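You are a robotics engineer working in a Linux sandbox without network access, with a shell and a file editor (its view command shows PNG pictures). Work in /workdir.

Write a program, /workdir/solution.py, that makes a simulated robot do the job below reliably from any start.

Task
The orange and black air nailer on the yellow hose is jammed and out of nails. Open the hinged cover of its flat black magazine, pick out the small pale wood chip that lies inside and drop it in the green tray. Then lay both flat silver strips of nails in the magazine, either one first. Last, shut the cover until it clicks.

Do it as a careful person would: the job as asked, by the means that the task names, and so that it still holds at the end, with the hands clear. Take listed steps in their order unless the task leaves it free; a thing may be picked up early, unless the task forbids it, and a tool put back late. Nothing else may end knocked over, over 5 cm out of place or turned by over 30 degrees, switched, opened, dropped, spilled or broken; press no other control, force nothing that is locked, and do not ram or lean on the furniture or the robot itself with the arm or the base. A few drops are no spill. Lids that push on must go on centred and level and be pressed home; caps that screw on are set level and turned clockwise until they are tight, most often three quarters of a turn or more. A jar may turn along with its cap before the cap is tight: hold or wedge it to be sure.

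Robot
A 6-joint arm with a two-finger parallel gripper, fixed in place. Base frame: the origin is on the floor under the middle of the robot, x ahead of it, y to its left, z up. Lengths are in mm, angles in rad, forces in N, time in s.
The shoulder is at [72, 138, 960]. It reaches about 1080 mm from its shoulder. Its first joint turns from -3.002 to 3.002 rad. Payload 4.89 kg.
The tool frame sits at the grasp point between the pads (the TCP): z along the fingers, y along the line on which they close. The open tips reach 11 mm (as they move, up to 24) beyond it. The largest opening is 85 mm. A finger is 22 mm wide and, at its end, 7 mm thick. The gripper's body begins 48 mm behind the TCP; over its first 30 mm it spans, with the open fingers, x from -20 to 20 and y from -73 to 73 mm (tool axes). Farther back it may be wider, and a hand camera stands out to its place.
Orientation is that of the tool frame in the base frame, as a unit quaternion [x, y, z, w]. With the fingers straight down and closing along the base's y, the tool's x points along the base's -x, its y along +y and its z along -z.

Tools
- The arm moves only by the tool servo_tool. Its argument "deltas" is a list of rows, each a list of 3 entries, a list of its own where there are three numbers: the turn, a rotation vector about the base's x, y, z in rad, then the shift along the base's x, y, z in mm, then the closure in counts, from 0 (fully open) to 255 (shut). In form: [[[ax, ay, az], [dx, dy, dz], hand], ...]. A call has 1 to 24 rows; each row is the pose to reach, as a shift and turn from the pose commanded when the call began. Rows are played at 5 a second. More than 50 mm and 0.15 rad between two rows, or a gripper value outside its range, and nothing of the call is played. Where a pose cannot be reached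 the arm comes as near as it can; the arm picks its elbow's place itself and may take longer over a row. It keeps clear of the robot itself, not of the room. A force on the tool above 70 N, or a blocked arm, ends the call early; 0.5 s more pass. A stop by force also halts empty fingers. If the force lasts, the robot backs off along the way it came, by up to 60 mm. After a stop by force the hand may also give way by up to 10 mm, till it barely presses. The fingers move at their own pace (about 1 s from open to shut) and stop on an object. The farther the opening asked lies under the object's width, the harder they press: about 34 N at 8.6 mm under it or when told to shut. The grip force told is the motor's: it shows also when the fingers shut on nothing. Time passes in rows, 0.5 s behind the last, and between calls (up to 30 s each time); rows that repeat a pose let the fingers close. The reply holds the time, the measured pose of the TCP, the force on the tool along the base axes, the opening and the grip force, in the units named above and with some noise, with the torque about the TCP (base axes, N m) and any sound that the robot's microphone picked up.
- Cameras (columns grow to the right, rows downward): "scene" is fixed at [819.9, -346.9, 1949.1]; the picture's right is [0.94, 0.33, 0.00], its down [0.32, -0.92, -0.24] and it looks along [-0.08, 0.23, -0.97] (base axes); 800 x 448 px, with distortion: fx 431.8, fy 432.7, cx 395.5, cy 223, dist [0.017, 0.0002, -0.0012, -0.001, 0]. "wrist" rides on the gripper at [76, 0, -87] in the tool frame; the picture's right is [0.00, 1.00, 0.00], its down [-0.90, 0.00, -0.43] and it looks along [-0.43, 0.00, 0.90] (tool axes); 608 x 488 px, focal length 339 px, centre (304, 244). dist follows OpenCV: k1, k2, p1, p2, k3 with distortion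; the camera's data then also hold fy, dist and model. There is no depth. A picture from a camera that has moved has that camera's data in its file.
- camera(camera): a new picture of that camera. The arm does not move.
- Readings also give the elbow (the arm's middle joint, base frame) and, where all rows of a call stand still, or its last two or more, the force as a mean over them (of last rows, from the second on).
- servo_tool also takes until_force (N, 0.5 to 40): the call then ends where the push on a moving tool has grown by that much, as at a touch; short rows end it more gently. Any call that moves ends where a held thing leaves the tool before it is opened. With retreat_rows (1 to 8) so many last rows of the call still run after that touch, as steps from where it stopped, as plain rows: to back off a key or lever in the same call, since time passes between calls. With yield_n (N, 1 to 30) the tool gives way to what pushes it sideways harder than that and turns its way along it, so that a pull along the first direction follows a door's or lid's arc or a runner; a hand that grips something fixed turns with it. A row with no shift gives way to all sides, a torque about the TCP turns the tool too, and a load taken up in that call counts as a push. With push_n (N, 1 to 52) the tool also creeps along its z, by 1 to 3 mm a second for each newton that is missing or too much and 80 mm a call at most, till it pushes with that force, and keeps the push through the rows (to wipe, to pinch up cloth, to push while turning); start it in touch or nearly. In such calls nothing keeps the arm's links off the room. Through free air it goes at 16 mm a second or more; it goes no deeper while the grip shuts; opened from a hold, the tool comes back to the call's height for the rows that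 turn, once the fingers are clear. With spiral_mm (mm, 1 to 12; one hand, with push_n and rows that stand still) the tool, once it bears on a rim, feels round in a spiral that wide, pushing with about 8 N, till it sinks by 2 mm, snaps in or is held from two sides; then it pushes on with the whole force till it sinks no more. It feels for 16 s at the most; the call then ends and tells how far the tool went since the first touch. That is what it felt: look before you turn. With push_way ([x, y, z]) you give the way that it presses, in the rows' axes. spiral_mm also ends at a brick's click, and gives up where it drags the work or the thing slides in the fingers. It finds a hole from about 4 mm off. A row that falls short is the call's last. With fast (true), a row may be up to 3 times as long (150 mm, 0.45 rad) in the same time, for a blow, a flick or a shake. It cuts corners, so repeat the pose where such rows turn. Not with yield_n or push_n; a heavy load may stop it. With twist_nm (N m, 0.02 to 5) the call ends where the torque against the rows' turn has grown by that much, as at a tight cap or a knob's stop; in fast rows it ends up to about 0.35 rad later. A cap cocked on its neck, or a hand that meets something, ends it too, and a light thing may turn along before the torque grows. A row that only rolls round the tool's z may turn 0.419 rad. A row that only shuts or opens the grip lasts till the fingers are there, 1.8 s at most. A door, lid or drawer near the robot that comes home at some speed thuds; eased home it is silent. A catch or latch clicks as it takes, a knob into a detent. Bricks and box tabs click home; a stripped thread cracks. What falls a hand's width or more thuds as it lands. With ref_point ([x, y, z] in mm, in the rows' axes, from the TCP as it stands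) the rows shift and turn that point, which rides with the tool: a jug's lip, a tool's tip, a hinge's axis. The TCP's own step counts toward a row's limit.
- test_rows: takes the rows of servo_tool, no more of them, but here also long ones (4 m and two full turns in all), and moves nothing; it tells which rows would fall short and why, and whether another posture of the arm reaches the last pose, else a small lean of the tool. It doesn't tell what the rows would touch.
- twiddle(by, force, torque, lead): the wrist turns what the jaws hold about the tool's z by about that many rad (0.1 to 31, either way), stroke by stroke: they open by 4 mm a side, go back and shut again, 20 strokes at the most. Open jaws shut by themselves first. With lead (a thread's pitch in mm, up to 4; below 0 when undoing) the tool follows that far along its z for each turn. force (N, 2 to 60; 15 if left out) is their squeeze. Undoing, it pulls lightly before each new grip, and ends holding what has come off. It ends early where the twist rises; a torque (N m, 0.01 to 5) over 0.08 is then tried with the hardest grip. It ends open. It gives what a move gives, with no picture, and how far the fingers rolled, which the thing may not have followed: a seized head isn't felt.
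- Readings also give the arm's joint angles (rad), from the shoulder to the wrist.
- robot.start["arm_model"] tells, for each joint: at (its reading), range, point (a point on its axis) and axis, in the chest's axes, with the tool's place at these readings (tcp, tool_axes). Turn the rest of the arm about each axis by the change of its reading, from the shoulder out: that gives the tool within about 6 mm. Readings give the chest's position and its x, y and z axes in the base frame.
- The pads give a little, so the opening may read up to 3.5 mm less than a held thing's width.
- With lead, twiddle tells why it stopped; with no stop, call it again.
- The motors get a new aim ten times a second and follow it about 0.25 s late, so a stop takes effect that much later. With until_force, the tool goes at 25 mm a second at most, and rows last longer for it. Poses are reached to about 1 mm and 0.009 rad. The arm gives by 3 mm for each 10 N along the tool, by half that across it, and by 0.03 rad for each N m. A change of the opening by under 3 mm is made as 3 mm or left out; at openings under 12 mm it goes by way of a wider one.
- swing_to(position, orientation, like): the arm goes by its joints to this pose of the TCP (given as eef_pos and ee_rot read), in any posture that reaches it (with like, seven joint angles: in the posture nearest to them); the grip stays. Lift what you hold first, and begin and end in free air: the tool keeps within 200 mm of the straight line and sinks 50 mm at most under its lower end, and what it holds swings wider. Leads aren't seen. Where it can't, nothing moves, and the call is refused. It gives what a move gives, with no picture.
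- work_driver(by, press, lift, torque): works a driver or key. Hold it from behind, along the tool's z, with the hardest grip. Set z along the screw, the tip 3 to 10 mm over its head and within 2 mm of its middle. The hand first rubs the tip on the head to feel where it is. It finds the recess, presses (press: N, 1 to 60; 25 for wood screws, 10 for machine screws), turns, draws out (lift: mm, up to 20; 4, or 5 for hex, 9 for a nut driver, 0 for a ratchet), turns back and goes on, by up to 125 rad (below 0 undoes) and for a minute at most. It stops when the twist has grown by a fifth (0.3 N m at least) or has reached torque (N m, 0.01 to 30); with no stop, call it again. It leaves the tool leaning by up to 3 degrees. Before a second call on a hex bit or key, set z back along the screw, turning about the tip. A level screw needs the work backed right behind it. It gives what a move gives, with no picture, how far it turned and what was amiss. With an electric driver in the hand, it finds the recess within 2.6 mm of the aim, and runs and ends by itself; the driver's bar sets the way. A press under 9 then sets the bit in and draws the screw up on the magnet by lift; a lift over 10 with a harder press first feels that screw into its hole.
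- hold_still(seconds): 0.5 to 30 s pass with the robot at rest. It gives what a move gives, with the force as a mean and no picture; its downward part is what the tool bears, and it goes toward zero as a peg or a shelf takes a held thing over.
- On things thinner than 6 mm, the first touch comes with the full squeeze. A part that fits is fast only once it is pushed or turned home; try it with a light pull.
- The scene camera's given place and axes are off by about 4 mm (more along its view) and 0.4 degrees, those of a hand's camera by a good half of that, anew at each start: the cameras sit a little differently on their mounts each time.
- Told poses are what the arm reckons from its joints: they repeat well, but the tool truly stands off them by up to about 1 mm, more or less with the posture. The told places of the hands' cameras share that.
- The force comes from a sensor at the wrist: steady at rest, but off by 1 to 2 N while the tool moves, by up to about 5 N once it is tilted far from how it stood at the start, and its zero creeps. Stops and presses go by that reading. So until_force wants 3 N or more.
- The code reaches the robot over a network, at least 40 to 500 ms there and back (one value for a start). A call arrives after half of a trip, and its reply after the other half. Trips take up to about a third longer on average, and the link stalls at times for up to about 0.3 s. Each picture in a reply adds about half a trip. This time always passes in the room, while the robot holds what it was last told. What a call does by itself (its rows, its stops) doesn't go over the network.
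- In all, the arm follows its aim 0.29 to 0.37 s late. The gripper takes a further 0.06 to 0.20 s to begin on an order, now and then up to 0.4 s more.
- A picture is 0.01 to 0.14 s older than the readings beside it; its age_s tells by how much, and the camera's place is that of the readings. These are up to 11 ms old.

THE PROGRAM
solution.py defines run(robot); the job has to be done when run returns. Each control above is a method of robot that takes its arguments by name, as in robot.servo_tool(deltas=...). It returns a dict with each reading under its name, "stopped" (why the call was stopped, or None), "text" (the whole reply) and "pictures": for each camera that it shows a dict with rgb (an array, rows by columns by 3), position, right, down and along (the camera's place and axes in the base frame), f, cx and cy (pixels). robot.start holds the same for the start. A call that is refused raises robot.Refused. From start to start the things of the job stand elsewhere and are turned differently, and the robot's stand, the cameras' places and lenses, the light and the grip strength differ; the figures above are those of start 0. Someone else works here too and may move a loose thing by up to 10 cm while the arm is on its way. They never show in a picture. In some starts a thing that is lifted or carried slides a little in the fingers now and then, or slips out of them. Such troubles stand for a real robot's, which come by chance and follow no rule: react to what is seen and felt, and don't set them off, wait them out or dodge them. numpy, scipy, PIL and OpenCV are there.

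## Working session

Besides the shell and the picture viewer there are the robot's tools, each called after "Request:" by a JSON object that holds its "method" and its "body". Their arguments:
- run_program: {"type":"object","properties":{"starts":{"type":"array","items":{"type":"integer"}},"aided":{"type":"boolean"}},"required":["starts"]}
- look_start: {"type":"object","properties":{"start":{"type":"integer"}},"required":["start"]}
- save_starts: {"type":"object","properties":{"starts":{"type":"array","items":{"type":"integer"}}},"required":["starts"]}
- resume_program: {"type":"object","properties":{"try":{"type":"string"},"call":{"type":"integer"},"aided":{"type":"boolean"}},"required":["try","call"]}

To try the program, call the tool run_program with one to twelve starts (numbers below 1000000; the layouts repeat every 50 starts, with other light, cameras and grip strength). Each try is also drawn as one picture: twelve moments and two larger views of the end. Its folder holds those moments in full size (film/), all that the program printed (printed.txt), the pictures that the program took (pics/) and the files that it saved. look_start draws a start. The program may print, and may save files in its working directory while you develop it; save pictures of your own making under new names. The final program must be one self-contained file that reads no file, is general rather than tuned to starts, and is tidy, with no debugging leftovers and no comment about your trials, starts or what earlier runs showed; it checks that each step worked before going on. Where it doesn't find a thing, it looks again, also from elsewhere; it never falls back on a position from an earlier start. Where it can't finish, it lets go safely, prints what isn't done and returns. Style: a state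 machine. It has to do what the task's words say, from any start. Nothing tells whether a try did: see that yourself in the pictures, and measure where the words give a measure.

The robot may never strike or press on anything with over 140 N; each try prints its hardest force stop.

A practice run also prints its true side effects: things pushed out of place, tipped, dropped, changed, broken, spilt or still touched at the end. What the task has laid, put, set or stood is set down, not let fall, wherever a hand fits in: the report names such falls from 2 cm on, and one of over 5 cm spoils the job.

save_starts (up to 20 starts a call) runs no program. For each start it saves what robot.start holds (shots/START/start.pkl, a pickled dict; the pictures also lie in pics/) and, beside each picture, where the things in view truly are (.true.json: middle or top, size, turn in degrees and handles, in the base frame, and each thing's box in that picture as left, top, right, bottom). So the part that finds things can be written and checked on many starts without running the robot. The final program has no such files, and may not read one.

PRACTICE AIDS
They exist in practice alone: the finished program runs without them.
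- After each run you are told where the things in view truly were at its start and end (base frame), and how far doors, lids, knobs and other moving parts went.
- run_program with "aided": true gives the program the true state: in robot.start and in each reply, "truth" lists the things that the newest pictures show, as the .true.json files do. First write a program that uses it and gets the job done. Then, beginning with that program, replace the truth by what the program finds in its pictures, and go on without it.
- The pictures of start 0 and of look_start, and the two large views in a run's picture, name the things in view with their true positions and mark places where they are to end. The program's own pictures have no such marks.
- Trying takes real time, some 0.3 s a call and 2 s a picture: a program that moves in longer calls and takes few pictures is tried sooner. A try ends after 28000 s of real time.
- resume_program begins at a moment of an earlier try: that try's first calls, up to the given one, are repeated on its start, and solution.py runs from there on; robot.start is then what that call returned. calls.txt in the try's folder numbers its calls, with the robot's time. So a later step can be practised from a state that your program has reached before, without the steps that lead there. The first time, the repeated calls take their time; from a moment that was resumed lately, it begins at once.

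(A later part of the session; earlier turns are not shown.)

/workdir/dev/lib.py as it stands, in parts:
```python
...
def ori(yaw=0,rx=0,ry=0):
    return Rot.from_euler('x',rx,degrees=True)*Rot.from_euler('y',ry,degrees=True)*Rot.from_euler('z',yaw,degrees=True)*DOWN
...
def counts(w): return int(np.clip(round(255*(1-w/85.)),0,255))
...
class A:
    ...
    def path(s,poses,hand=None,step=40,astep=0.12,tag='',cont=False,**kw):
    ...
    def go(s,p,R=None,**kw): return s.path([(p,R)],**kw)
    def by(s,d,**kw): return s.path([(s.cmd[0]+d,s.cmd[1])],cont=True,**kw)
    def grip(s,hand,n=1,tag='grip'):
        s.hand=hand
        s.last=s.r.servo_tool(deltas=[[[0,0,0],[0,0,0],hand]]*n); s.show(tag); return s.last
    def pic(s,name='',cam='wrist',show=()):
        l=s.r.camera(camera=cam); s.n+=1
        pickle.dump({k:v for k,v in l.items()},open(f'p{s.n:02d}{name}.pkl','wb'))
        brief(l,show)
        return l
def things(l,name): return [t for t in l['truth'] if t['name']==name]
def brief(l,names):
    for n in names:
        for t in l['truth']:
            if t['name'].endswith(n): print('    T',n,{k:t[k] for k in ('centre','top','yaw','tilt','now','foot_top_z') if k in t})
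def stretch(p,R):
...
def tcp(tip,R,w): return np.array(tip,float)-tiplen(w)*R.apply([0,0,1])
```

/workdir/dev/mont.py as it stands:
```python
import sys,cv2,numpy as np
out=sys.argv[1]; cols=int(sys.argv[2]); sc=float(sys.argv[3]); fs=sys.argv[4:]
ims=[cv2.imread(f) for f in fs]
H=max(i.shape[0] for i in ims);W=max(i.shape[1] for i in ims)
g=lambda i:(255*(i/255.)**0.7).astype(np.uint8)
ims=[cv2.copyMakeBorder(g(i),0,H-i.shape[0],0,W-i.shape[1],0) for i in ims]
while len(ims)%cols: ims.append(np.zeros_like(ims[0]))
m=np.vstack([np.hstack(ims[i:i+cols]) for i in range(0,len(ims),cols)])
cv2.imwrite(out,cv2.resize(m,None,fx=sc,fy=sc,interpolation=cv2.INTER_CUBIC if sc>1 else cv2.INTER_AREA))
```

```bash
cd /workdir; head -75 runs/007_start2/printed.txt | grep -v -E "T (cover|magazine)" | sed -e "s/'stopped in row[^]]*/STOP/" -e "s/'foot_top_z'//" | cut -c1-175; ls runs/007_start2/pics | grep png | tr '\n' ' '
```

```text
 t 51.9 p [ 0.3  0.3 64. ] err [ 0.3  0.3 -0.2] [-0.1 -0.1  0.2] F [-0.2, -0.3, 0.0] M [0.05, -0.02, 0.01] w 18.9 g 0.0 []
 t 53.5 p [-0.9  0.  29.8] err [-0.9  0.  -0.4] [-0.1 -0.1  0.2] F [-0.4, -0.2, 0.0] M [0.03, -0.04, 0.01] w 18.9 g 0.1 []
touch t 55.2 p [-0.9  0.  24. ] err [0. 0. 0.] [0. 0. 0.] F [0.1, -0.2, 1.1] M [0.02, 0.0, 0.02] w 18.9 g 0.0 [STOP]
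 t 56.2 p [-0.9  0.1 24. ] err [ 0.   0.1 -0.5] [-0.1 -0.1  0. ] F [-0.1, -0.3, 0.7] M [0.04, -0.01, 0.01] w 18.9 g 0.1 []
grip t 58.1 p [-0.9  0.1 24.1] err [ 0.   0.1 -0.4] [-0.1 -0.1  0. ] F [-0.03, -0.16, 0.58] M [0.01, -0.01, 0.01] w 8.1 g 34.2 []
    T chip {'centre': [869.0, -198.0, 902.0], 'yaw': -90.0, 'tilt': 1, : [900.0, 903.0]}
 t 59.7 p [-0.6  0.  54.3] err [ 0.3  0.  -0.2] [-0.1 -0.1  0. ] F [-0.3, 0.2, -0.1] M [-0.03, -0.04, 0.0] w 8.1 g 33.9 []
    T chip {'centre': [869.0, -198.0, 932.0], 'yaw': -90.0, 'tilt': 1, : [931.0, 934.0]}
 t 61.1 p [ -0.6  20.2 113.7] err [ 0.3  0.2 -0.8] [-0.2 -0.   0. ] F [-0.2, 0.0, -0.6] M [-0.01, -0.03, 0.0] w 8.1 g 34.1 []
tilt 30
 t 63.9 p [180.3 244.5  86.2] err [ 0.4 -0.2  2.1] [ 0.2 -0.  -0.2] F [0.1, 0.4, 0.0] M [-0.05, -0.05, -0.02] w 8.1 g 33.4 []
    T chip {'centre': [1062.0, 47.0, 966.0], 'yaw': -144.0, 'tilt': 31, : [960.0, 973.0]}
 t 65.7 p [179.8 244.3  22.8] err [-0.1 -0.4 -1.3] [ 0.3  0.  -0. ] F [0.0, 0.3, 0.2] M [-0.03, -0.04, -0.01] w 8.1 g 34.1 []
touch t 67.7 p [179.7 244.1  11.3] err [0. 0. 0.] [0. 0. 0.] F [0.0, 0.1, 0.3] M [-0.02, -0.05, 0.02] w 8.1 g 34.3 [STOP]
    T chip {'centre': [1062.0, 47.0, 892.0], 'yaw': -144.0, 'tilt': 30, : [886.0, 899.0]}
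 t 68.9 p [180.  244.   13.5] err [ 0.3 -0.1  0.2] [ 0.1 -0.1  0. ] F [0.0, 0.4, -0.1] M [-0.07, -0.05, -0.02] w 8.1 g 33.8 []
grip t 70.6 p [179.9 244.   13.4] err [ 0.2 -0.1  0.1] [-0.2 -0.5 -0. ] F [-0.04, 0.41, -0.29] M [-0.07, -0.1, -0.03] w 24.8 g 0.0 []
 t 72.0 p [179.3 245.5  84.5] err [-0.6  0.8  0.4] [0.1 0.  0.4] F [0.3, 0.0, -0.6] M [-0.01, -0.04, -0.01] w 24.8 g 0.1 []
    T chip {'centre': [1064.0, 48.0, 885.0], 'yaw': -136.0, 'tilt': 0, : [884.0, 887.0]}
 t 77.4 p [-79.5  20.  169.6] err [ 0.5  0.  -0.4] [ 0.1 -0.5  0. ] F [-0.3, -0.3, -0.4] M [0.04, -0.05, 0.01] w 46.0 g 0.0 []
 t 79.3 p [-193.2   -9.5  149.6] err [-0.2 -0.5 -0.4] [-0.4 -0.1  0.1] F [0.2, -0.3, -0.3] M [0.01, 0.03, 0.01] w 46.0 g 0.0 []
    T strip {'centre': [677.0, -207.0, 881.0], 'yaw': 128.0, 'tilt': 0, : [880.0, 882.0]}
    T strip {'centre': [700.0, -455.0, 881.0], 'yaw': -90.0, 'tilt': 0, : [880.0, 882.0]}
 t 80.7 p [-193.    -9.    72.4] err [0.  0.  0.4] [0.2 0.2 0.1] F [-0.2, -0.2, 0.1] M [0.02, -0.03, 0.0] w 46.0 g 0.0 []
 t 82.5 p [-193.3   -8.7    7.3] err [-0.3  0.3 -0.8] [-0.3  0.  -0.6] F [-0.2, 0.0, -0.1] M [-0.01, -0.04, -0.01] w 46.0 g 0.2 []
touch t 84.3 p [-192.8   -9.     1.9] err [0. 0. 0.] [0. 0. 0.] F [-0.2, 0.0, 1.2] M [0.05, 0.0, 0.02] w 43.2 g 0.3 [STOP]
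 t 85.2 p [-192.8   -9.     1.9] err [ 0.  0. -1.] [ 0.  0. -0.] F [-0.5, -0.2, 0.1] M [0.04, -0.06, 0.02] w 43.2 g 0.8 []
grip t 87.0 p [-192.7   -8.7    4.5] err [0.1 0.3 1.6] [ 0.1 -0.2  0. ] F [-0.59, 0.21, 4.18] M [0.07, -0.07, 0.0] w 29.2 g 0.1 []
    T strip {'centre': [676.0, -205.0, 881.0], 'yaw': 128.0, 'tilt': 0, : [880.0, 882.0]}
    T strip {'centre': [700.0, -455.0, 881.0], 'yaw': -90.0, 'tilt': 0, : [880.0, 882.0]}
 t 88.6 p [-193.2   -8.5   32.5] err [-0.4  0.5 -0.4] [ 0.  -0.1  0. ] F [0.0, 0.0, -0.7] M [-0.01, -0.01, -0.02] w 29.2 g 0.0 []
    T strip {'centre': [675.0, -205.0, 881.0], 'yaw': 128.0, 'tilt': 0, : [880.0, 882.0]}
    T strip {'centre': [700.0, -455.0, 881.0], 'yaw': -90.0, 'tilt': 0, : [880.0, 882.0]}
 t 90.4 p [-193.4   -8.   152.5] err [-0.6  1.  -0.4] [ 0.  -0.1  0. ] F [-0.1, 0.2, -0.4] M [-0.03, -0.01, 0.0] w 29.2 g 0.0 []
 t 92.3 p [  0.6   9.9 149.4] err [ 0.6 -0.1  0.7] [0.2 0.1 0.1] F [-0.2, 0.2, 0.5] M [-0.04, -0.01, 0.0] w 29.2 g 0.0 []
    T strip {'centre': [675.0, -205.0, 881.0], 'yaw': 128.0, 'tilt': 0, : [880.0, 882.0]}
    T strip {'centre': [700.0, -455.0, 881.0], 'yaw': -90.0, 'tilt': 0, : [880.0, 882.0]}
 t 94.3 p [-0.1 14.  81. ] err [-0.1 -1.  -0.5] [ 0.  -0.  -0.1] F [-1.0, 0.7, -0.4] M [-0.13, -0.16, 0.06] w 29.2 g 0.1 []
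    T strip {'centre': [675.0, -205.0, 881.0], 'yaw': 128.0, 'tilt': 0, : [880.0, 882.0]}
    T strip {'centre': [700.0, -455.0, 881.0], 'yaw': -90.0, 'tilt': 0, : [880.0, 882.0]}
 t 96.1 p [-0.1  5.8 49.4] err [-0.1  0.3 -0.1] [ 0.  -0.  -0.1] F [-0.6, 0.3, 0.1] M [-0.04, -0.12, 0.04] w 29.2 g 0.1 []
    T strip {'centre': [675.0, -205.0, 881.0], 'yaw': 128.0, 'tilt': 0, : [880.0, 882.0]}
    T strip {'centre': [700.0, -455.0, 881.0], 'yaw': -90.0, 'tilt': 0, : [880.0, 882.0]}
touch t 99.5 p [-0.3  5.3 29.7] err [0. 0. 0.] [0. 0. 0.] F [-0.4, -0.6, 0.6] M [-0.06, -0.13, 0.03] w 29.2 g 0.0 [STOP]
    T strip {'centre': [675.0, -205.0, 881.0], 'yaw': 128.0, 'tilt': 0, : [880.0, 882.0]}
    T strip {'centre': [700.0, -455.0, 881.0], 'yaw': -90.0, 'tilt': 0, : [880.0, 882.0]}
 t 100.8 p [ 0.   5.8 30.5] err [ 0.3  0.5 -0.2] [0. 0. 0.] F [-0.6, -1.4, -0.8] M [-0.13, -0.07, 0.03] w 29.2 g 0.1 []
grip t 102.5 p [ 0.   4.9 31.5] err [ 0.3 -0.4  0.8] [-0.1 -0.   0.5] F [-1.21, -1.96, 1.16] M [-0.08, -0.12, 0.07] w 35.6 g 0.1 []
    T strip {'centre': [675.0, -205.0, 881.0], 'yaw': 128.0, 'tilt': 0, : [880.0, 882.0]}
    T strip {'centre': [700.0, -455.0, 881.0], 'yaw': -90.0, 'tilt': 0, : [880.0, 882.0]}
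 t 104.3 p [-0.2  9.1 46.2] err [0.1 0.8 0.5] [-0.  -0.   0.5] F [-0.4, 0.0, -1.2] M [-0.07, -0.1, 0.02] w 36.1 g 0.0 []
 t 105.5 p [-0.1 28.9 95.6] err [ 0.2  0.6 -0.1] [-0.1 -0.   0.5] F [-0.9, 0.2, -0.3] M [-0.05, -0.15, 0.05] w 36.1 g 0.1 []
    T strip {'centre': [675.0, -205.0, 881.0], 'yaw': 128.0, 'tilt': 0, : [880.0, 882.0]}
    T strip {'centre': [700.0, -455.0, 881.0], 'yaw': -90.0, 'tilt': 0, : [880.0, 882.0]}
 t 107.3 p [-60.4   9.9 160.3] err [-0.4 -0.1  0.3] [ 0.1  0.1 -0.3] F [-0.1, -0.1, -0.4] M [0.0, -0.01, 0.01] w 36.1 g 0.1 []
 t 109.6 p [-169.6 -257.3  150.3] err [ 0.4 -0.3  0.3] [-0.1  0.1  0.2] F [-0.3, -0.3, -0.1] M [0.02, -0.03, -0.02] w 43.9 g 0.1 []
    T strip {'centre': [675.0, -205.0, 881.0], 'yaw': 128.0, 'tilt': 0, : [880.0, 882.0]}
    T strip {'centre': [700.0, -455.0, 881.0], 'yaw': -90.0, 'tilt': 0, : [880.0, 882.0]}
 t 111.0 p [-169.8 -256.3   72.2] err [0.2 0.7 0.2] [-0.2  0.1  0.2] F [0.0, 0.3, 0.0] M [-0.06, -0.01, 0.0] w 43.9 g 0.1 []
 t 112.8 p [-170.1 -256.9    7.1] err [-0.1  0.1 -0.9] [ 0.3 -0.1 -0.2] F [0.0, -0.1, 0.1] M [0.01, 0.0, 0.0] w 43.9 g 0.2 []
touch t 114.5 p [-169.9 -256.8    1.6] err [0. 0. 0.] [0. 0. 0.] F [0.2, -0.2, 0.8] M [0.01, 0.01, 0.01] w 43.9 g 0.1 [STOP]
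 t 115.4 p [-170.  -257.     2.8] err [-0.1 -0.2  0.2] [0. 0. 0.] F [-0.4, 0.0, -0.1] M [-0.01, -0.06, 0.01] w 43.9 g 0.1 []
grip t 117.2 p [-170.  -257.1    4.6] err [-0.1 -0.3  2. ] [-0.1  0.  -0.1] F [-0.52, -0.03, 2.04] M [-0.02, 0.0, 0.03] w 29.2 g 0.2 []
    T strip {'centre': [675.0, -205.0, 881.0], 'yaw': 128.0, 'tilt': 0, : [880.0, 882.0]}
    T strip {'centre': [700.0, -455.0, 881.0], 'yaw': -90.0, 'tilt': 0, : [880.0, 882.0]}
 t 118.8 p [-170.  -257.2   32.7] err [-0.1 -0.4  0.1] [ 0.   0.  -0.1] F [-0.4, -0.2, -0.2] M [0.01, -0.07, -0.01] w 29.2 g 0.0 []
    T strip {'centre': [675.0, -205.0, 881.0], 'yaw': 128.0, 'tilt': 0, : [880.0, 882.0]}
    T strip {'centre': [700.0, -455.0, 881.0], 'yaw': -90.0, 'tilt': 0, : [880.0, 882.0]}
 t 120.4 p [-170.1 -257.1  153.2] err [-0.2 -0.3  0.6] [-0.  -0.1 -0.1] F [-0.1, -0.2, -0.3] M [0.02, -0.01, 0.01] w 29.2 g 0.0 []
040_wrist.png 041_scene.png 043_wrist.png 049_wrist.png 051_wrist.png 055_wrist.png 058_wrist.png 063_wrist.png 067_wrist.png 069_wrist.png 075_wrist.png 078_wrist.png 081_wrist.png 084_wrist.png 086_wrist.png 089_wrist.png 092_wrist.png 096_wrist.png 099_wrist.png 102_wrist.png 108_wrist.png 110_wrist.png 113_wrist.png 116_wrist.png 118_wrist.png 120_wrist.png 124_wrist.png 127_wrist.png 132_wrist.png 146_wrist.png 
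```

```bash
cd /workdir; P=runs/007_start2/pics; python3 dev/mont.py v/a.png 3 1 $P/069_wrist.png $P/075_wrist.png $P/078_wrist.png $P/102_wrist.png $P/108_wrist.png $P/089_wrist.png
```

```text
(no output)
```

View /workdir/v/a.png

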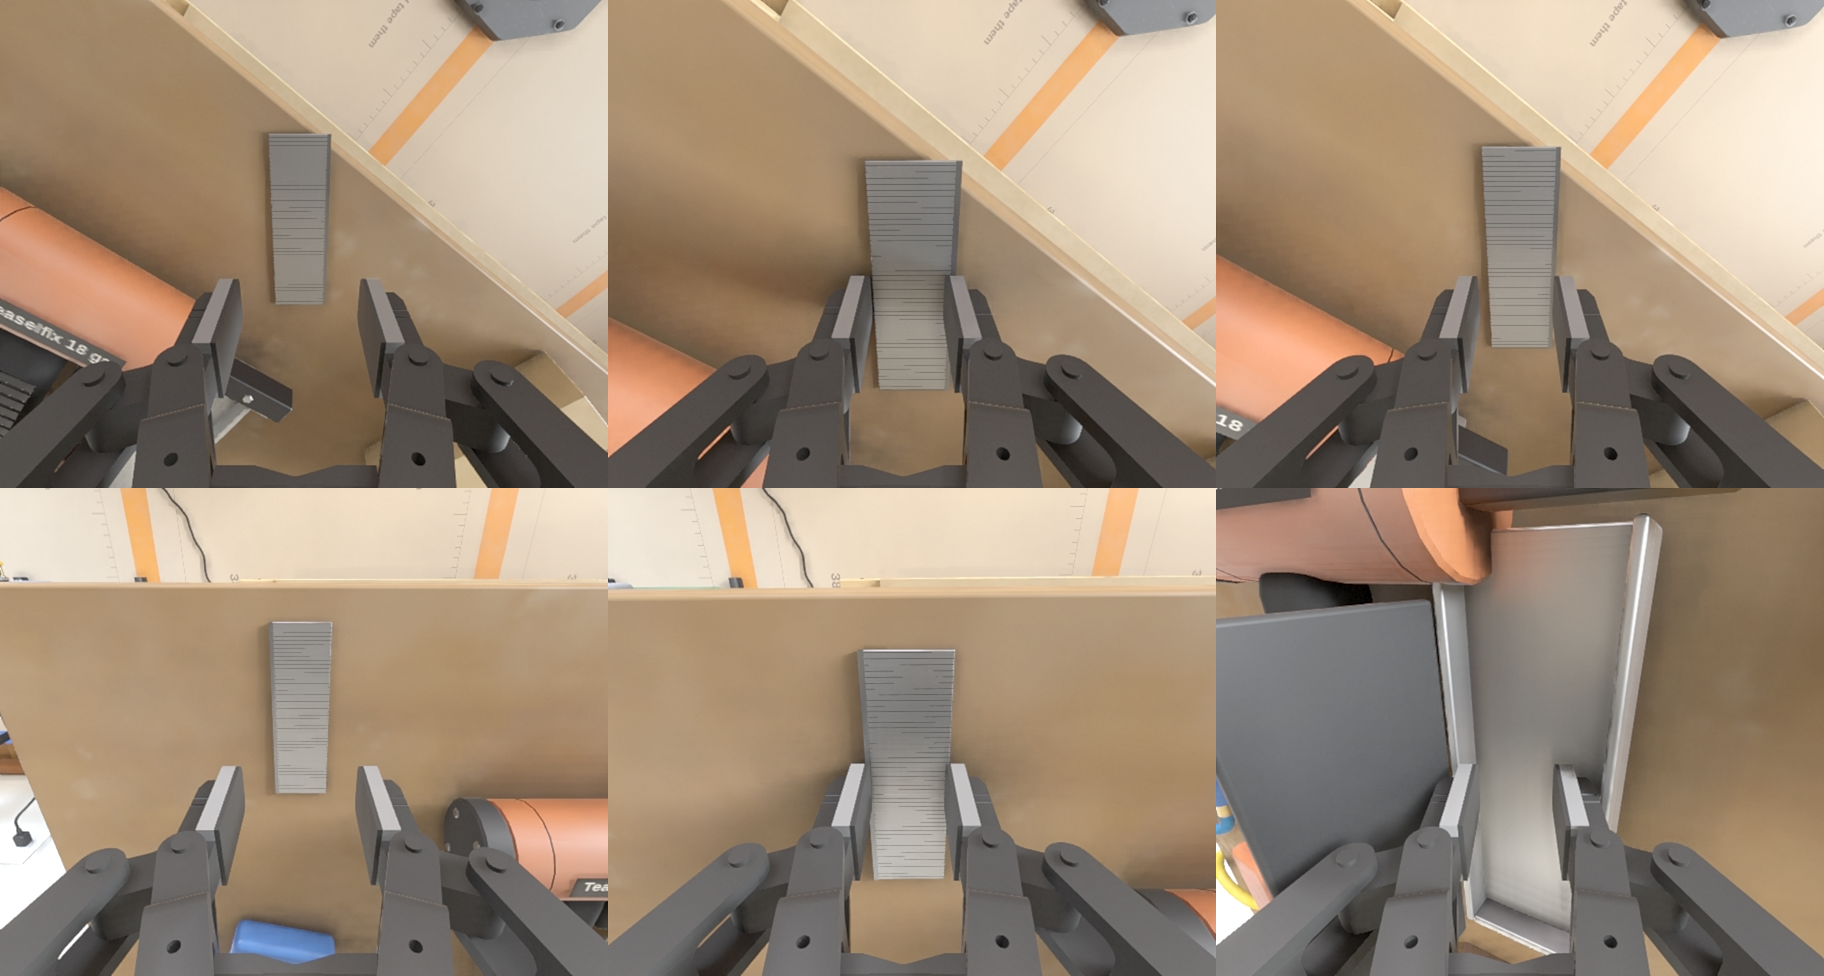

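```bash
cd /workdir; grep -n -E " (77|79|80)\.[0-9] s" runs/007_start2/calls.txt; cat > dev/t5.py <<'E'
def run(robot):
    a=A(robot,counts(46)); a.M=np.array([870,-198,900.])
    for press,cmd,w0 in ((0,255,40),(1.5,255,40),(3,255,40),(1.5,counts(29),40),(3,counts(29),40),(5,counts(29),40),(5,255,40)):
        print('=====',press,cmd,w0)
        l=robot.camera(camera='wrist')
        st=min(things(l,'brad strip'),key=lambda t:np.linalg.norm(np.array(t['centre'])-a.p))
        c=np.array(st['centre']); c[2]=880; yaw=(st['yaw']+90+90)%180-90; R=ori(yaw)
        a.go(tcp(c+[0,0,5],R,w0),R,step=20,hand=counts(w0))
        a.by([0,0,-12],step=2,until_force=3,tag='touch')
        if press: a.by([0,0,-press])
        a.grip(cmd,3)
        a.by([0,0,20+press],step=5); l=a.pic()
        st=min(things(l,'brad strip'),key=lambda t:np.linalg.norm(np.array(t['centre'])-a.p)); print('   ',st)
        if st['centre'][2]>885: a.by([0,0,-18],step=5)
        a.grip(counts(44),2); a.by([0,0,25])
E
cat dev/lib.py dev/t5.py > solution.py
```

```text
52:52 77.4 s servo_tool
53:53 79.3 s servo_tool
54:54 79.5 s camera
55:55 80.7 s servo_tool
56:56 80.9 s camera
```

Request:
{"method": "resume_program", "body": {"try": "007_start2", "call": 55, "aided": true}}

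```text
start 2: the program ran to its end; ended at 157 s after 62 calls; force stops 0; side effects: none; picture: runs/008_start2/film.png
truly, at the start (base frame, mm): nailer magazine cover middle [881.0, -194.0, 918.0], turned to -0.0 degrees (shut 0.0, open 95.0); sorting tray middle [1077.0, 48.0, 897.0], turned 160.0 degrees; brad strip middle [677.0, -207.0, 881.0], turned 128.0 degrees; nailer magazine top [870.0, -198.0, 900.0], turned 90.0 degrees; brad strip middle [700.0, -455.0, 881.0], turned -90.0 degrees; nailing block middle [730.0, 0.0, 899.0], turned -10.0 degrees; brad nailer trigger middle [820.0, -258.0, 910.0], slid to -0.0 (shut 0.0, open 6.0); brad nailer middle [853.0, -254.0, 909.0], turned 90.0 degrees
truly, at the end (base frame, mm): nailer magazine cover middle [880.0, -233.0, 954.0], turned to 95.0 degrees (shut 0.0, open 95.0); wood chip middle [1064.0, 48.0, 885.0], turned -136.0 degrees; sorting tray middle [1077.0, 48.0, 897.0], turned 160.0 degrees; brad strip middle [681.0, -213.0, 881.0], turned 128.0 degrees; nailer magazine top [870.0, -198.0, 900.0], turned 90.0 degrees; brad strip middle [700.0, -455.0, 881.0], turned -90.0 degrees; brad nailer trigger middle [820.0, -258.0, 910.0], slid to -0.0 (shut 0.0, open 6.0); brad nailer middle [853.0, -254.0, 909.0], turned 90.0 degrees; nailing block middle [730.0, 0.0, 899.0], turned -10.0 degrees; blow gun middle [961.0, -435.0, 892.0], turned 75.0 degrees; blow gun trigger middle [940.0, -475.0, 892.0], slid to -0.0 (shut 0.0, open 8.0); spare charger middle [780.0, 220.0, 905.0], turned -94.0 degrees
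truly, parts that move: nailer magazine cover turns from 0 (shut) to 95 (open) degrees: -0 at the start, -0 to 95 on the way, 95 at the end; brad nailer trigger slides from 0 (shut) to 6 (open) mm: -0 at the start, -0 to -0 on the way, -0 at the end; blow gun trigger slides from 0 (shut) to 8 (open) mm: -0 at the start, -0 to -0 on the way, -0 at the end
[]
===== 5 168 40
 t 134.2 p [-190.4  -11.9    8.1] err [0.6 0.1 0.4] [ 0.  -0.  -0.1] F [-0.2, 0.1, -0.1] M [-0.03, -0.04, 0.02] w 40.0 g 0.1 []
touch t 135.9 p [-190.3  -12.     2.3] err [0. 0. 0.] [0. 0. 0.] F [-0.4, 0.2, -0.1] M [-0.05, -0.03, 0.03] w 40.0 g 0.0 ['stopped in row 5: the force on the tool changed by as much as was asked; the commanded pose now lies on the ro']
 t 136.8 p [-190.1  -12.1    2.2] err [ 0.2 -0.1  4.9] [ 0.  -0.1  0. ] F [-1.6, 0.7, 10.6] M [0.05, 0.09, 0.04] w 40.5 g 0.9 []
grip t 138.4 p [-190.1  -11.9    4.6] err [0.2 0.1 7.3] [-0.  -0.3 -0. ] F [-1.13, 0.97, 13.59] M [0.05, 0.07, 0.0] w 25.5 g 3.7 []
 t 139.7 p [-190.3  -11.8   15.6] err [0. 0. 0.] [0. 0. 0.] F [-0.2, 0.0, -0.9] M [-0.02, -0.02, 0.0] w 28.3 g 0.0 ['stopped in row 4: the held thing left the tool; the commanded pose is now the measured one']
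    {'name': 'brad strip', 'centre': [680.0, -210.0, 881.0], 'size': [32.0, 105.0, 2.0], 'yaw': 128.0, 'tilt': 0, 'foot_top_z': [880.0, 882.0]}
grip t 141.5 p [-190.3  -11.8   15.8] err [0.  0.  0.2] [0. 0. 0.] F [0.01, -0.05, -0.87] M [-0.02, 0.04, -0.01] w 44.4 g 0.0 []
 t 142.4 p [-190.7  -11.6   40.3] err [-0.4  0.2 -0.3] [0. 0. 0.] F [0.0, 0.3, -0.8] M [-0.05, 0.0, 0.0] w 44.4 g 0.1 []
===== 5 255 40
 t 143.8 p [-189.8  -12.2    8.1] err [ 0.2 -0.2  0.4] [ 0.  -0.  -0.1] F [-0.2, 0.0, -0.2] M [-0.01, -0.03, 0.02] w 40.5 g 0.0 []
touch t 145.6 p [-189.9  -12.     2.2] err [0. 0. 0.] [0. 0. 0.] F [0.1, 0.1, 0.2] M [-0.05, 0.02, 0.03] w 40.5 g 0.1 ['stopped in row 5: the force on the tool changed by as much as was asked; the commanded pose now lies on the ro']
 t 146.5 p [-189.7  -12.2    2.1] err [ 0.2 -0.2  4.9] [ 0.  -0.1  0. ] F [-1.5, 0.8, 10.6] M [0.05, 0.11, 0.0] w 40.7 g 1.4 []
grip t 152.7 p [-188.8  -12.5    4.9] err [ 1.1 -0.5  7.7] [-0.1 -0.3  0.1] F [-0.9, 0.84, 15.52] M [0.01, 0.0, -0.01] w 3.2 g 3.4 []
 t 153.9 p [-189.7  -12.    16. ] err [0. 0. 0.] [0. 0. 0.] F [-0.1, -0.2, -0.9] M [0.01, -0.01, -0.01] w 0.0 g 10.4 ['stopped in row 4: the held thing left the tool; the commanded pose is now the measured one']
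    {'name': 'brad strip', 'centre': [681.0, -213.0, 881.0], 'size': [32.0, 105.0, 2.0], 'yaw': 128.0, 'tilt': 0, 'foot_top_z': [880.0, 882.0]}
grip t 155.9 p [-189.7  -12.    15.8] err [ 0.   0.  -0.2] [0. 0. 0.] F [-0.12, -0.28, -0.9] M [0.03, -0.04, -0.01] w 44.4 g 0.1 []
 t 156.9 p [-189.8  -12.    40.6] err [-0.1  0.  -0.4] [0. 0. 0.] F [0.3, 0.2, -0.4] M [-0.05, 0.03, -0.01] w 44.4 g 0.0 []
```

```bash
cd /workdir; d=$(ls -d runs/*_start2 | tail -1); cat $d/printed.txt | sed -e "s/'stopped in row[^]]*/STOP/" -e "s/'foot_top_z'//" -e "s/'name': 'brad strip', //" | cut -c1-175
```

```text
===== 0 255 40
 t 82.5 p [-193.5   -8.9    7.3] err [-0.5  0.1 -0.4] [ 0.3  0.2 -0.6] F [-0.1, -0.2, 0.2] M [0.02, -0.02, 0.0] w 40.0 g 0.1 []
touch t 84.2 p [-193.3   -8.9    2.2] err [0. 0. 0.] [0. 0. 0.] F [-0.3, -0.1, 0.4] M [-0.01, -0.04, 0.0] w 40.0 g 0.0 [STOP]
grip t 86.3 p [-192.7   -9.     5. ] err [ 0.6 -0.1  2.8] [-0.3 -0.2  0. ] F [-0.81, -0.79, 4.87] M [-0.01, -0.01, 0.01] w 0.0 g 24.2 []
 t 87.4 p [-193.    -8.7   14.6] err [0. 0. 0.] [0. 0. 0.] F [-0.5, 0.3, -0.2] M [-0.04, -0.07, -0.01] w 0.0 g 27.5 [STOP]
    {'centre': [675.0, -204.0, 881.0], 'size': [32.0, 105.0, 2.0], 'yaw': 128.0, 'tilt': 0, : [880.0, 882.0]}
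grip t 89.6 p [-192.9   -8.7   14.5] err [ 0.1  0.  -0.1] [0.1 0.1 0. ] F [-0.31, 0.09, -0.61] M [-0.01, -0.05, 0.0] w 43.9 g 0.1 []
 t 90.6 p [-193.    -8.6   39.8] err [0.  0.1 0.2] [0. 0. 0.] F [-0.2, 0.0, -0.7] M [0.0, -0.04, -0.01] w 43.9 g 0.0 []
===== 1.5 255 40
 t 92.0 p [-195.1   -5.5    7.1] err [-0.1  0.5 -0.6] [ 0.1  0.  -0.1] F [-0.2, -0.2, 0.2] M [0.02, -0.05, 0.01] w 40.0 g 0.0 []
touch t 93.7 p [-195.3   -6.4    2.4] err [0. 0. 0.] [0. 0. 0.] F [0.0, 0.1, 0.0] M [-0.04, -0.01, -0.01] w 40.0 g 0.1 [STOP]
 t 94.7 p [-195.2   -6.4    2.4] err [0.1 0.  1.5] [0. 0. 0.] F [-0.2, 0.1, 2.4] M [-0.01, 0.0, 0.01] w 40.0 g 0.1 []
grip t 97.2 p [-194.9   -6.4    4.7] err [0.4 0.  3.8] [-0.1 -0.1  0.1] F [-0.82, 0.8, 7.94] M [-0.04, -0.01, 0.0] w 0.0 g 24.1 []
 t 98.5 p [-194.8   -6.4   15.8] err [0. 0. 0.] [0. 0. 0.] F [-0.3, 0.2, -0.4] M [-0.03, -0.05, -0.01] w 0.0 g 28.0 [STOP]
    {'centre': [677.0, -207.0, 881.0], 'size': [32.0, 105.0, 2.0], 'yaw': 128.0, 'tilt': 0, : [880.0, 882.0]}
grip t 100.5 p [-194.7   -6.4   16.1] err [0.1 0.  0.3] [-0.   0.1  0. ] F [-0.13, 0.07, -0.49] M [-0.03, -0.01, -0.02] w 44.4 g 0.0 []
 t 101.5 p [-195.    -6.1   41.3] err [-0.2  0.3  0.5] [0. 0. 0.] F [-0.2, 0.1, -0.4] M [-0.03, -0.01, -0.01] w 44.4 g 0.1 []
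===== 3 255 40
 t 102.8 p [-192.8   -9.4    6.7] err [ 0.2 -0.4 -1. ] [-0.  0.  0.] F [-0.3, 0.1, -0.2] M [-0.03, -0.05, 0.01] w 40.5 g 0.1 []
touch t 104.5 p [-192.7   -9.5    2.2] err [0. 0. 0.] [0. 0. 0.] F [-0.1, 0.0, -0.1] M [-0.01, 0.0, 0.01] w 40.5 g 0.1 [STOP]
 t 105.4 p [-192.6   -9.6    2.1] err [ 0.1 -0.1  2.9] [0. 0. 0.] F [-0.6, 0.4, 6.2] M [0.01, 0.1, 0.01] w 40.7 g 0.9 []
grip t 107.6 p [-192.2   -9.6    4.8] err [ 0.5 -0.1  5.6] [-0.1 -0.1  0. ] F [-1.6, 1.21, 11.48] M [-0.01, 0.01, -0.01] w 0.0 g 24.2 []
 t 108.8 p [-192.5   -9.3   15.6] err [0. 0. 0.] [0. 0. 0.] F [-0.3, 0.2, -0.1] M [-0.01, -0.03, -0.02] w 0.0 g 21.5 [STOP]
    {'centre': [678.0, -209.0, 881.0], 'size': [32.0, 105.0, 2.0], 'yaw': 128.0, 'tilt': 0, : [880.0, 882.0]}
grip t 111.0 p [-192.5   -9.3   15.3] err [ 0.   0.  -0.3] [-0.   0.1  0. ] F [-0.25, 0.14, -0.47] M [-0.06, -0.03, -0.02] w 44.4 g 0.1 []
 t 112.0 p [-192.3   -9.2   40.6] err [0.2 0.1 0. ] [0. 0. 0.] F [0.1, 0.1, 0.0] M [-0.02, 0.01, 0.0] w 44.4 g 0.1 []
===== 1.5 168 40
 t 113.4 p [-192.3  -10.8    7.2] err [-0.3  0.2 -0.5] [0.1 0.  0. ] F [-0.2, -0.2, -0.5] M [0.01, -0.04, 0.01] w 40.5 g 0.0 []
touch t 115.0 p [-192.1  -11.3    2.1] err [0. 0. 0.] [0. 0. 0.] F [0.1, -0.1, 0.4] M [0.01, 0.01, 0.02] w 40.5 g 0.1 [STOP]
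 t 116.0 p [-192.1  -11.3    2. ] err [0.  0.  1.4] [0. 0. 0.] F [0.0, -0.2, 2.5] M [0.03, 0.03, -0.01] w 40.5 g 0.5 []
grip t 117.9 p [-192.1  -11.1    4.7] err [0.  0.2 4.1] [ 0.  -0.1 -0.1] F [-0.78, 0.67, 8.05] M [0.02, 0.01, 0.0] w 26.0 g 2.3 []
 t 119.6 p [-192.3  -11.1   22.3] err [-0.2  0.2  0.2] [ 0.1  0.  -0.1] F [0.2, -0.2, -0.6] M [0.04, 0.01, 0.0] w 29.2 g 0.1 []
    {'centre': [679.0, -209.0, 881.0], 'size': [32.0, 105.0, 2.0], 'yaw': 128.0, 'tilt': 0, : [880.0, 882.0]}
grip t 121.8 p [-192.3  -11.1   22.4] err [-0.2  0.2  0.3] [ 0.1  0.  -0.1] F [0.01, -0.09, -0.56] M [0.0, -0.01, 0.0] w 43.9 g 0.0 []
 t 122.8 p [-192.1  -10.9   47.6] err [0.  0.4 0.5] [ 0.1  0.  -0.1] F [-0.2, -0.1, -0.5] M [-0.01, -0.03, -0.01] w 43.9 g 0.1 []
===== 3 168 40
 t 124.2 p [-190.9  -11.5    7.2] err [ 0.1 -0.5 -0.5] [ 0.2  0.1 -0.1] F [0.1, 0.1, 0.1] M [-0.03, -0.01, 0.01] w 40.0 g 0.1 []
touch t 125.8 p [-191.1  -11.6    2.3] err [0. 0. 0.] [0. 0. 0.] F [-0.1, 0.4, 0.1] M [-0.06, -0.03, 0.01] w 40.0 g 0.2 [STOP]
 t 126.8 p [-191.   -11.7    2.3] err [ 0.1 -0.1  3. ] [-0.1 -0.   0. ] F [-1.1, 0.6, 5.8] M [-0.02, 0.03, 0.0] w 40.5 g 0.5 []
grip t 128.8 p [-190.7  -11.6    4.9] err [0.4 0.  5.6] [-0.1 -0.1 -0. ] F [-1.54, 1.02, 9.82] M [0.03, 0.01, 0.03] w 26.0 g 3.0 []
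 t 130.0 p [-190.9  -11.9   13.9] err [0. 0. 0.] [0. 0. 0.] F [0.0, 0.1, -0.6] M [-0.03, 0.0, 0.0] w 29.2 g 0.0 [STOP]
    {'centre': [679.0, -210.0, 881.0], 'size': [32.0, 105.0, 2.0], 'yaw': 128.0, 'tilt': 0, : [880.0, 882.0]}
grip t 131.8 p [-190.9  -11.8   13.9] err [0.  0.1 0. ] [0. 0. 0.] F [-0.1, 0.08, -0.82] M [-0.03, -0.01, 0.0] w 43.9 g 0.1 []
 t 132.7 p [-191.2  -11.4   38.7] err [-0.3  0.5 -0.2] [0. 0. 0.] F [-0.2, -0.2, -0.8] M [0.03, -0.04, -0.01] w 43.9 g 0.0 []
===== 5 168 40
 t 134.2 p [-190.4  -11.9    8.1] err [0.6 0.1 0.4] [ 0.  -0.  -0.1] F [-0.2, 0.1, -0.1] M [-0.03, -0.04, 0.02] w 40.0 g 0.1 []
touch t 135.9 p [-190.3  -12.     2.3] err [0. 0. 0.] [0. 0. 0.] F [-0.4, 0.2, -0.1] M [-0.05, -0.03, 0.03] w 40.0 g 0.0 [STOP]
 t 136.8 p [-190.1  -12.1    2.2] err [ 0.2 -0.1  4.9] [ 0.  -0.1  0. ] F [-1.6, 0.7, 10.6] M [0.05, 0.09, 0.04] w 40.5 g 0.9 []
grip t 138.4 p [-190.1  -11.9    4.6] err [0.2 0.1 7.3] [-0.  -0.3 -0. ] F [-1.13, 0.97, 13.59] M [0.05, 0.07, 0.0] w 25.5 g 3.7 []
 t 139.7 p [-190.3  -11.8   15.6] err [0. 0. 0.] [0. 0. 0.] F [-0.2, 0.0, -0.9] M [-0.02, -0.02, 0.0] w 28.3 g 0.0 [STOP]
    {'centre': [680.0, -210.0, 881.0], 'size': [32.0, 105.0, 2.0], 'yaw': 128.0, 'tilt': 0, : [880.0, 882.0]}
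grip t 141.5 p [-190.3  -11.8   15.8] err [0.  0.  0.2] [0. 0. 0.] F [0.01, -0.05, -0.87] M [-0.02, 0.04, -0.01] w 44.4 g 0.0 []
 t 142.4 p [-190.7  -11.6   40.3] err [-0.4  0.2 -0.3] [0. 0. 0.] F [0.0, 0.3, -0.8] M [-0.05, 0.0, 0.0] w 44.4 g 0.1 []
===== 5 255 40
 t 143.8 p [-189.8  -12.2    8.1] err [ 0.2 -0.2  0.4] [ 0.  -0.  -0.1] F [-0.2, 0.0, -0.2] M [-0.01, -0.03, 0.02] w 40.5 g 0.0 []
touch t 145.6 p [-189.9  -12.     2.2] err [0. 0. 0.] [0. 0. 0.] F [0.1, 0.1, 0.2] M [-0.05, 0.02, 0.03] w 40.5 g 0.1 [STOP]
 t 146.5 p [-189.7  -12.2    2.1] err [ 0.2 -0.2  4.9] [ 0.  -0.1  0. ] F [-1.5, 0.8, 10.6] M [0.05, 0.11, 0.0] w 40.7 g 1.4 []
grip t 152.7 p [-188.8  -12.5    4.9] err [ 1.1 -0.5  7.7] [-0.1 -0.3  0.1] F [-0.9, 0.84, 15.52] M [0.01, 0.0, -0.01] w 3.2 g 3.4 []
 t 153.9 p [-189.7  -12.    16. ] err [0. 0. 0.] [0. 0. 0.] F [-0.1, -0.2, -0.9] M [0.01, -0.01, -0.01] w 0.0 g 10.4 [STOP]
    {'centre': [681.0, -213.0, 881.0], 'size': [32.0, 105.0, 2.0], 'yaw': 128.0, 'tilt': 0, : [880.0, 882.0]}
grip t 155.9 p [-189.7  -12.    15.8] err [ 0.   0.  -0.2] [0. 0. 0.] F [-0.12, -0.28, -0.9] M [0.03, -0.04, -0.01] w 44.4 g 0.1 []
 t 156.9 p [-189.8  -12.    40.6] err [-0.1  0.  -0.4] [0. 0. 0.] F [0.3, 0.2, -0.4] M [-0.05, 0.03, -0.01] w 44.4 g 0.0 []
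```

```bash
cd /workdir; cat > dev/t6.py <<'E'
def run(robot):
    a=A(robot,counts(46)); a.M=np.array([870,-198,900.])
    def strip():
        l=robot.camera(camera='wrist')
        st=min(things(l,'brad strip'),key=lambda t:np.linalg.norm(np.array(t['centre'])-a.p)); print('   ',st['centre'],st['yaw'],st['tilt'])
        return st
    st=strip()
    for pitch,roll,cmd in ((0,0,160),(0,0,161),(0,0,162),(15,0,168),(15,0,161),(-35,0,168),(0,2,168),(0,-2,168)):
        print('=====',pitch,roll,cmd)
        c=np.array(st['centre']); c[2]=880; yaw=(st['yaw']+90+90)%180-90; R=ori(yaw)*Rot.from_euler('y',pitch,degrees=True)*Rot.from_euler('x',roll,degrees=True)
        a.go(tcp(c+[0,0,5+11*abs(np.sin(np.radians(pitch)))],R,38),R,step=20,hand=counts(38))
        a.by([0,0,-12],step=2,until_force=3,tag='touch')
        a.grip(cmd,3)
        a.by([0,0,20],step=5); st=strip()
        if st['centre'][2]>885: a.by([0,0,-18],step=5)
        a.grip(counts(44),2); a.by([0,0,25]); st=strip()
    for press,w in ((2,16),(4,16)):
        print('===== drag',press,w)
        c=np.array(st['centre']); c[2]=880; yaw=(st['yaw']+90+90)%180-90; R=ori(yaw)
        a.go(tcp(c+[0,0,8],R,w),R,step=20,hand=counts(w))
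        a.by([0,0,-12],step=2,until_force=3,tag='touch')
        a.by([0,0,-press])
        s=1 if press==2 else -1
        a.path([(a.cmd[0]+[0,30*s,0],ori(yaw-30*s))],step=4,astep=.05,cont=True)
        a.by([0,0,25]); st=strip()
E
cat dev/lib.py dev/t6.py > solution.py
```

```text
(no output)
```

Request:
{"method": "resume_program", "body": {"try": "007_start2", "call": 55, "aided": true}}

```text
start 2: the program ran to its end; ended at 180 s after 79 calls; force stops 0; side effects: none; picture: runs/009_start2/film.png
truly, at the start (base frame, mm): nailer magazine cover middle [881.0, -194.0, 918.0], turned to -0.0 degrees (shut 0.0, open 95.0); sorting tray middle [1077.0, 48.0, 897.0], turned 160.0 degrees; brad strip middle [677.0, -207.0, 881.0], turned 128.0 degrees; nailer magazine top [870.0, -198.0, 900.0], turned 90.0 degrees; brad strip middle [700.0, -455.0, 881.0], turned -90.0 degrees; nailing block middle [730.0, 0.0, 899.0], turned -10.0 degrees; brad nailer trigger middle [820.0, -258.0, 910.0], slid to -0.0 (shut 0.0, open 6.0); brad nailer middle [853.0, -254.0, 909.0], turned 90.0 degrees
truly, at the end (base frame, mm): nailer magazine cover middle [880.0, -233.0, 954.0], turned to 95.0 degrees (shut 0.0, open 95.0); wood chip middle [1064.0, 48.0, 885.0], turned -136.0 degrees; sorting tray middle [1077.0, 48.0, 897.0], turned 160.0 degrees; brad strip middle [679.0, -211.0, 881.0], turned 131.0 degrees; nailer magazine top [870.0, -198.0, 900.0], turned 90.0 degrees; brad strip middle [700.0, -455.0, 881.0], turned -90.0 degrees; brad nailer trigger middle [820.0, -258.0, 910.0], slid to -0.0 (shut 0.0, open 6.0); brad nailer middle [853.0, -254.0, 909.0], turned 90.0 degrees; nailing block middle [730.0, 0.0, 899.0],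 turned -10.0 degrees; blow gun middle [961.0, -435.0, 892.0], turned 75.0 degrees; blow gun trigger middle [940.0, -475.0, 892.0], slid to -0.0 (shut 0.0, open 8.0); spare charger middle [780.0, 220.0, 905.0], turned -94.0 degrees
truly, parts that move: nailer magazine cover turns from 0 (shut) to 95 (open) degrees: -0 at the start, -0 to 95 on the way, 95 at the end; brad nailer trigger slides from 0 (shut) to 6 (open) mm: -0 at the start, -0 to -0 on the way, -0 at the end; blow gun trigger slides from 0 (shut) to 8 (open) mm: -0 at the start, -0 to -0 on the way, -0 at the end
err [ 0.2 -0.6 -0.3] [ 0.1  0.1 -0.1] F [-0.3, 0.1, 0.1] M [-0.02, -0.03, 0.0] w 37.5 g 0.0 []
touch t 157.8 p [-190.1  -12.4    3.3] err [0. 0. 0.] [0. 0. 0.] F [0.3, 0.2, 0.4] M [-0.08, 0.01, 0.01] w 37.5 g 0.7 ['stopped in row 5: the force on the tool changed by as much as was asked; the commanded pose now lies on the ro']
grip t 159.4 p [-190.2  -12.2    4.7] err [-0.1  0.2  1.4] [-0.1 -0.   0. ] F [0.1, 0.21, 1.85] M [-0.08, 0.03, 0.0] w 28.8 g 0.4 []
 t 160.9 p [-190.4  -12.2   23.9] err [-0.3  0.2  0.6] [0. 0. 0.] F [-0.1, 0.1, -1.0] M [-0.01, -0.03, -0.02] w 28.8 g 0.0 []
    [679.0, -209.0, 881.0] 128.0 0
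grip t 162.8 p [-190.4  -12.2   23.8] err [-0.3  0.2  0.5] [0. 0. 0.] F [0.0, -0.05, -0.76] M [0.01, -0.01, -0.02] w 43.7 g 0.1 []
 t 163.7 p [-190.4  -12.2   48.4] err [-0.3  0.2  0.1] [0. 0. 0.] F [-0.1, -0.1, -0.5] M [0.01, -0.02, -0.01] w 43.7 g 0.0 []
    [679.0, -209.0, 881.0] 128.0 0
===== drag 2 16
 t 165.1 p [-190.7  -10.1   12.4] err [0.3 0.9 0. ] [ 0.   0.3 -0.1] F [-0.1, 0.0, -0.1] M [0.0, -0.02, 0.02] w 15.6 g 0.2 []
touch t 166.9 p [-190.7  -10.2    5.7] err [0. 0. 0.] [0. 0. 0.] F [0.0, 0.1, 0.4] M [-0.01, -0.02, 0.02] w 15.6 g 0.1 ['stopped in row 5: the force on the tool changed by as much as was asked; the commanded pose now lies on the ro']
 t 167.8 p [-190.8  -10.2    5.6] err [-0.1  0.   1.9] [-0.1 -0.1  0. ] F [-0.7, 0.3, 3.9] M [0.01, 0.0, 0.02] w 15.6 g 0.0 []
 t 170.8 p [-191.2   18.5    5.4] err [-0.5 -1.3  1.7] [-0.3 -0.1 -0.1] F [-0.8, -1.6, 3.8] M [0.05, 0.01, 0.01] w 15.6 g 0.1 []
 t 171.7 p [-190.9   19.2   28. ] err [-0.2 -0.6 -0.7] [-0.2 -0.  -0.1] F [-0.4, 0.2, -0.4] M [-0.05, -0.05, 0.0] w 15.6 g 0.2 []
    [679.0, -182.0, 881.0] 106.0 0
===== drag 4 16
 t 173.1 p [-190.9   16.1   12.5] err [0.1 0.1 0.1] [ 0.  -0.1  0.1] F [0.3, 0.6, -0.1] M [-0.08, 0.04, 0.01] w 15.6 g 0.1 []
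touch t 175.0 p [-191.1   16.     5.7] err [0. 0. 0.] [0. 0. 0.] F [0.2, -0.1, 0.5] M [0.0, 0.02, 0.01] w 15.6 g 0.1 ['stopped in row 6: the force on the tool changed by as much as was asked; the commanded pose now lies on the ro']
 t 175.9 p [-191.1   16.     5.5] err [0.  0.  3.8] [-0.1 -0.  -0. ] F [-1.7, 0.9, 8.2] M [0.0, 0.04, 0.01] w 15.6 g 0.0 []
 t 178.9 p [-190.9  -13.4    5.3] err [0.2 0.6 3.6] [ 0.2 -0.1 -0.1] F [0.7, 2.5, 7.7] M [-0.04, -0.01, -0.06] w 15.6 g 0.2 []
 t 179.9 p [-191.2  -13.3   26.3] err [-0.1  0.7 -0.4] [0.1 0.  0.1] F [-0.3, 0.3, -0.9] M [-0.06, -0.04, -0.01] w 15.6 g 0.0 []
    [679.0, -211.0, 881.0] 131.0 0
```

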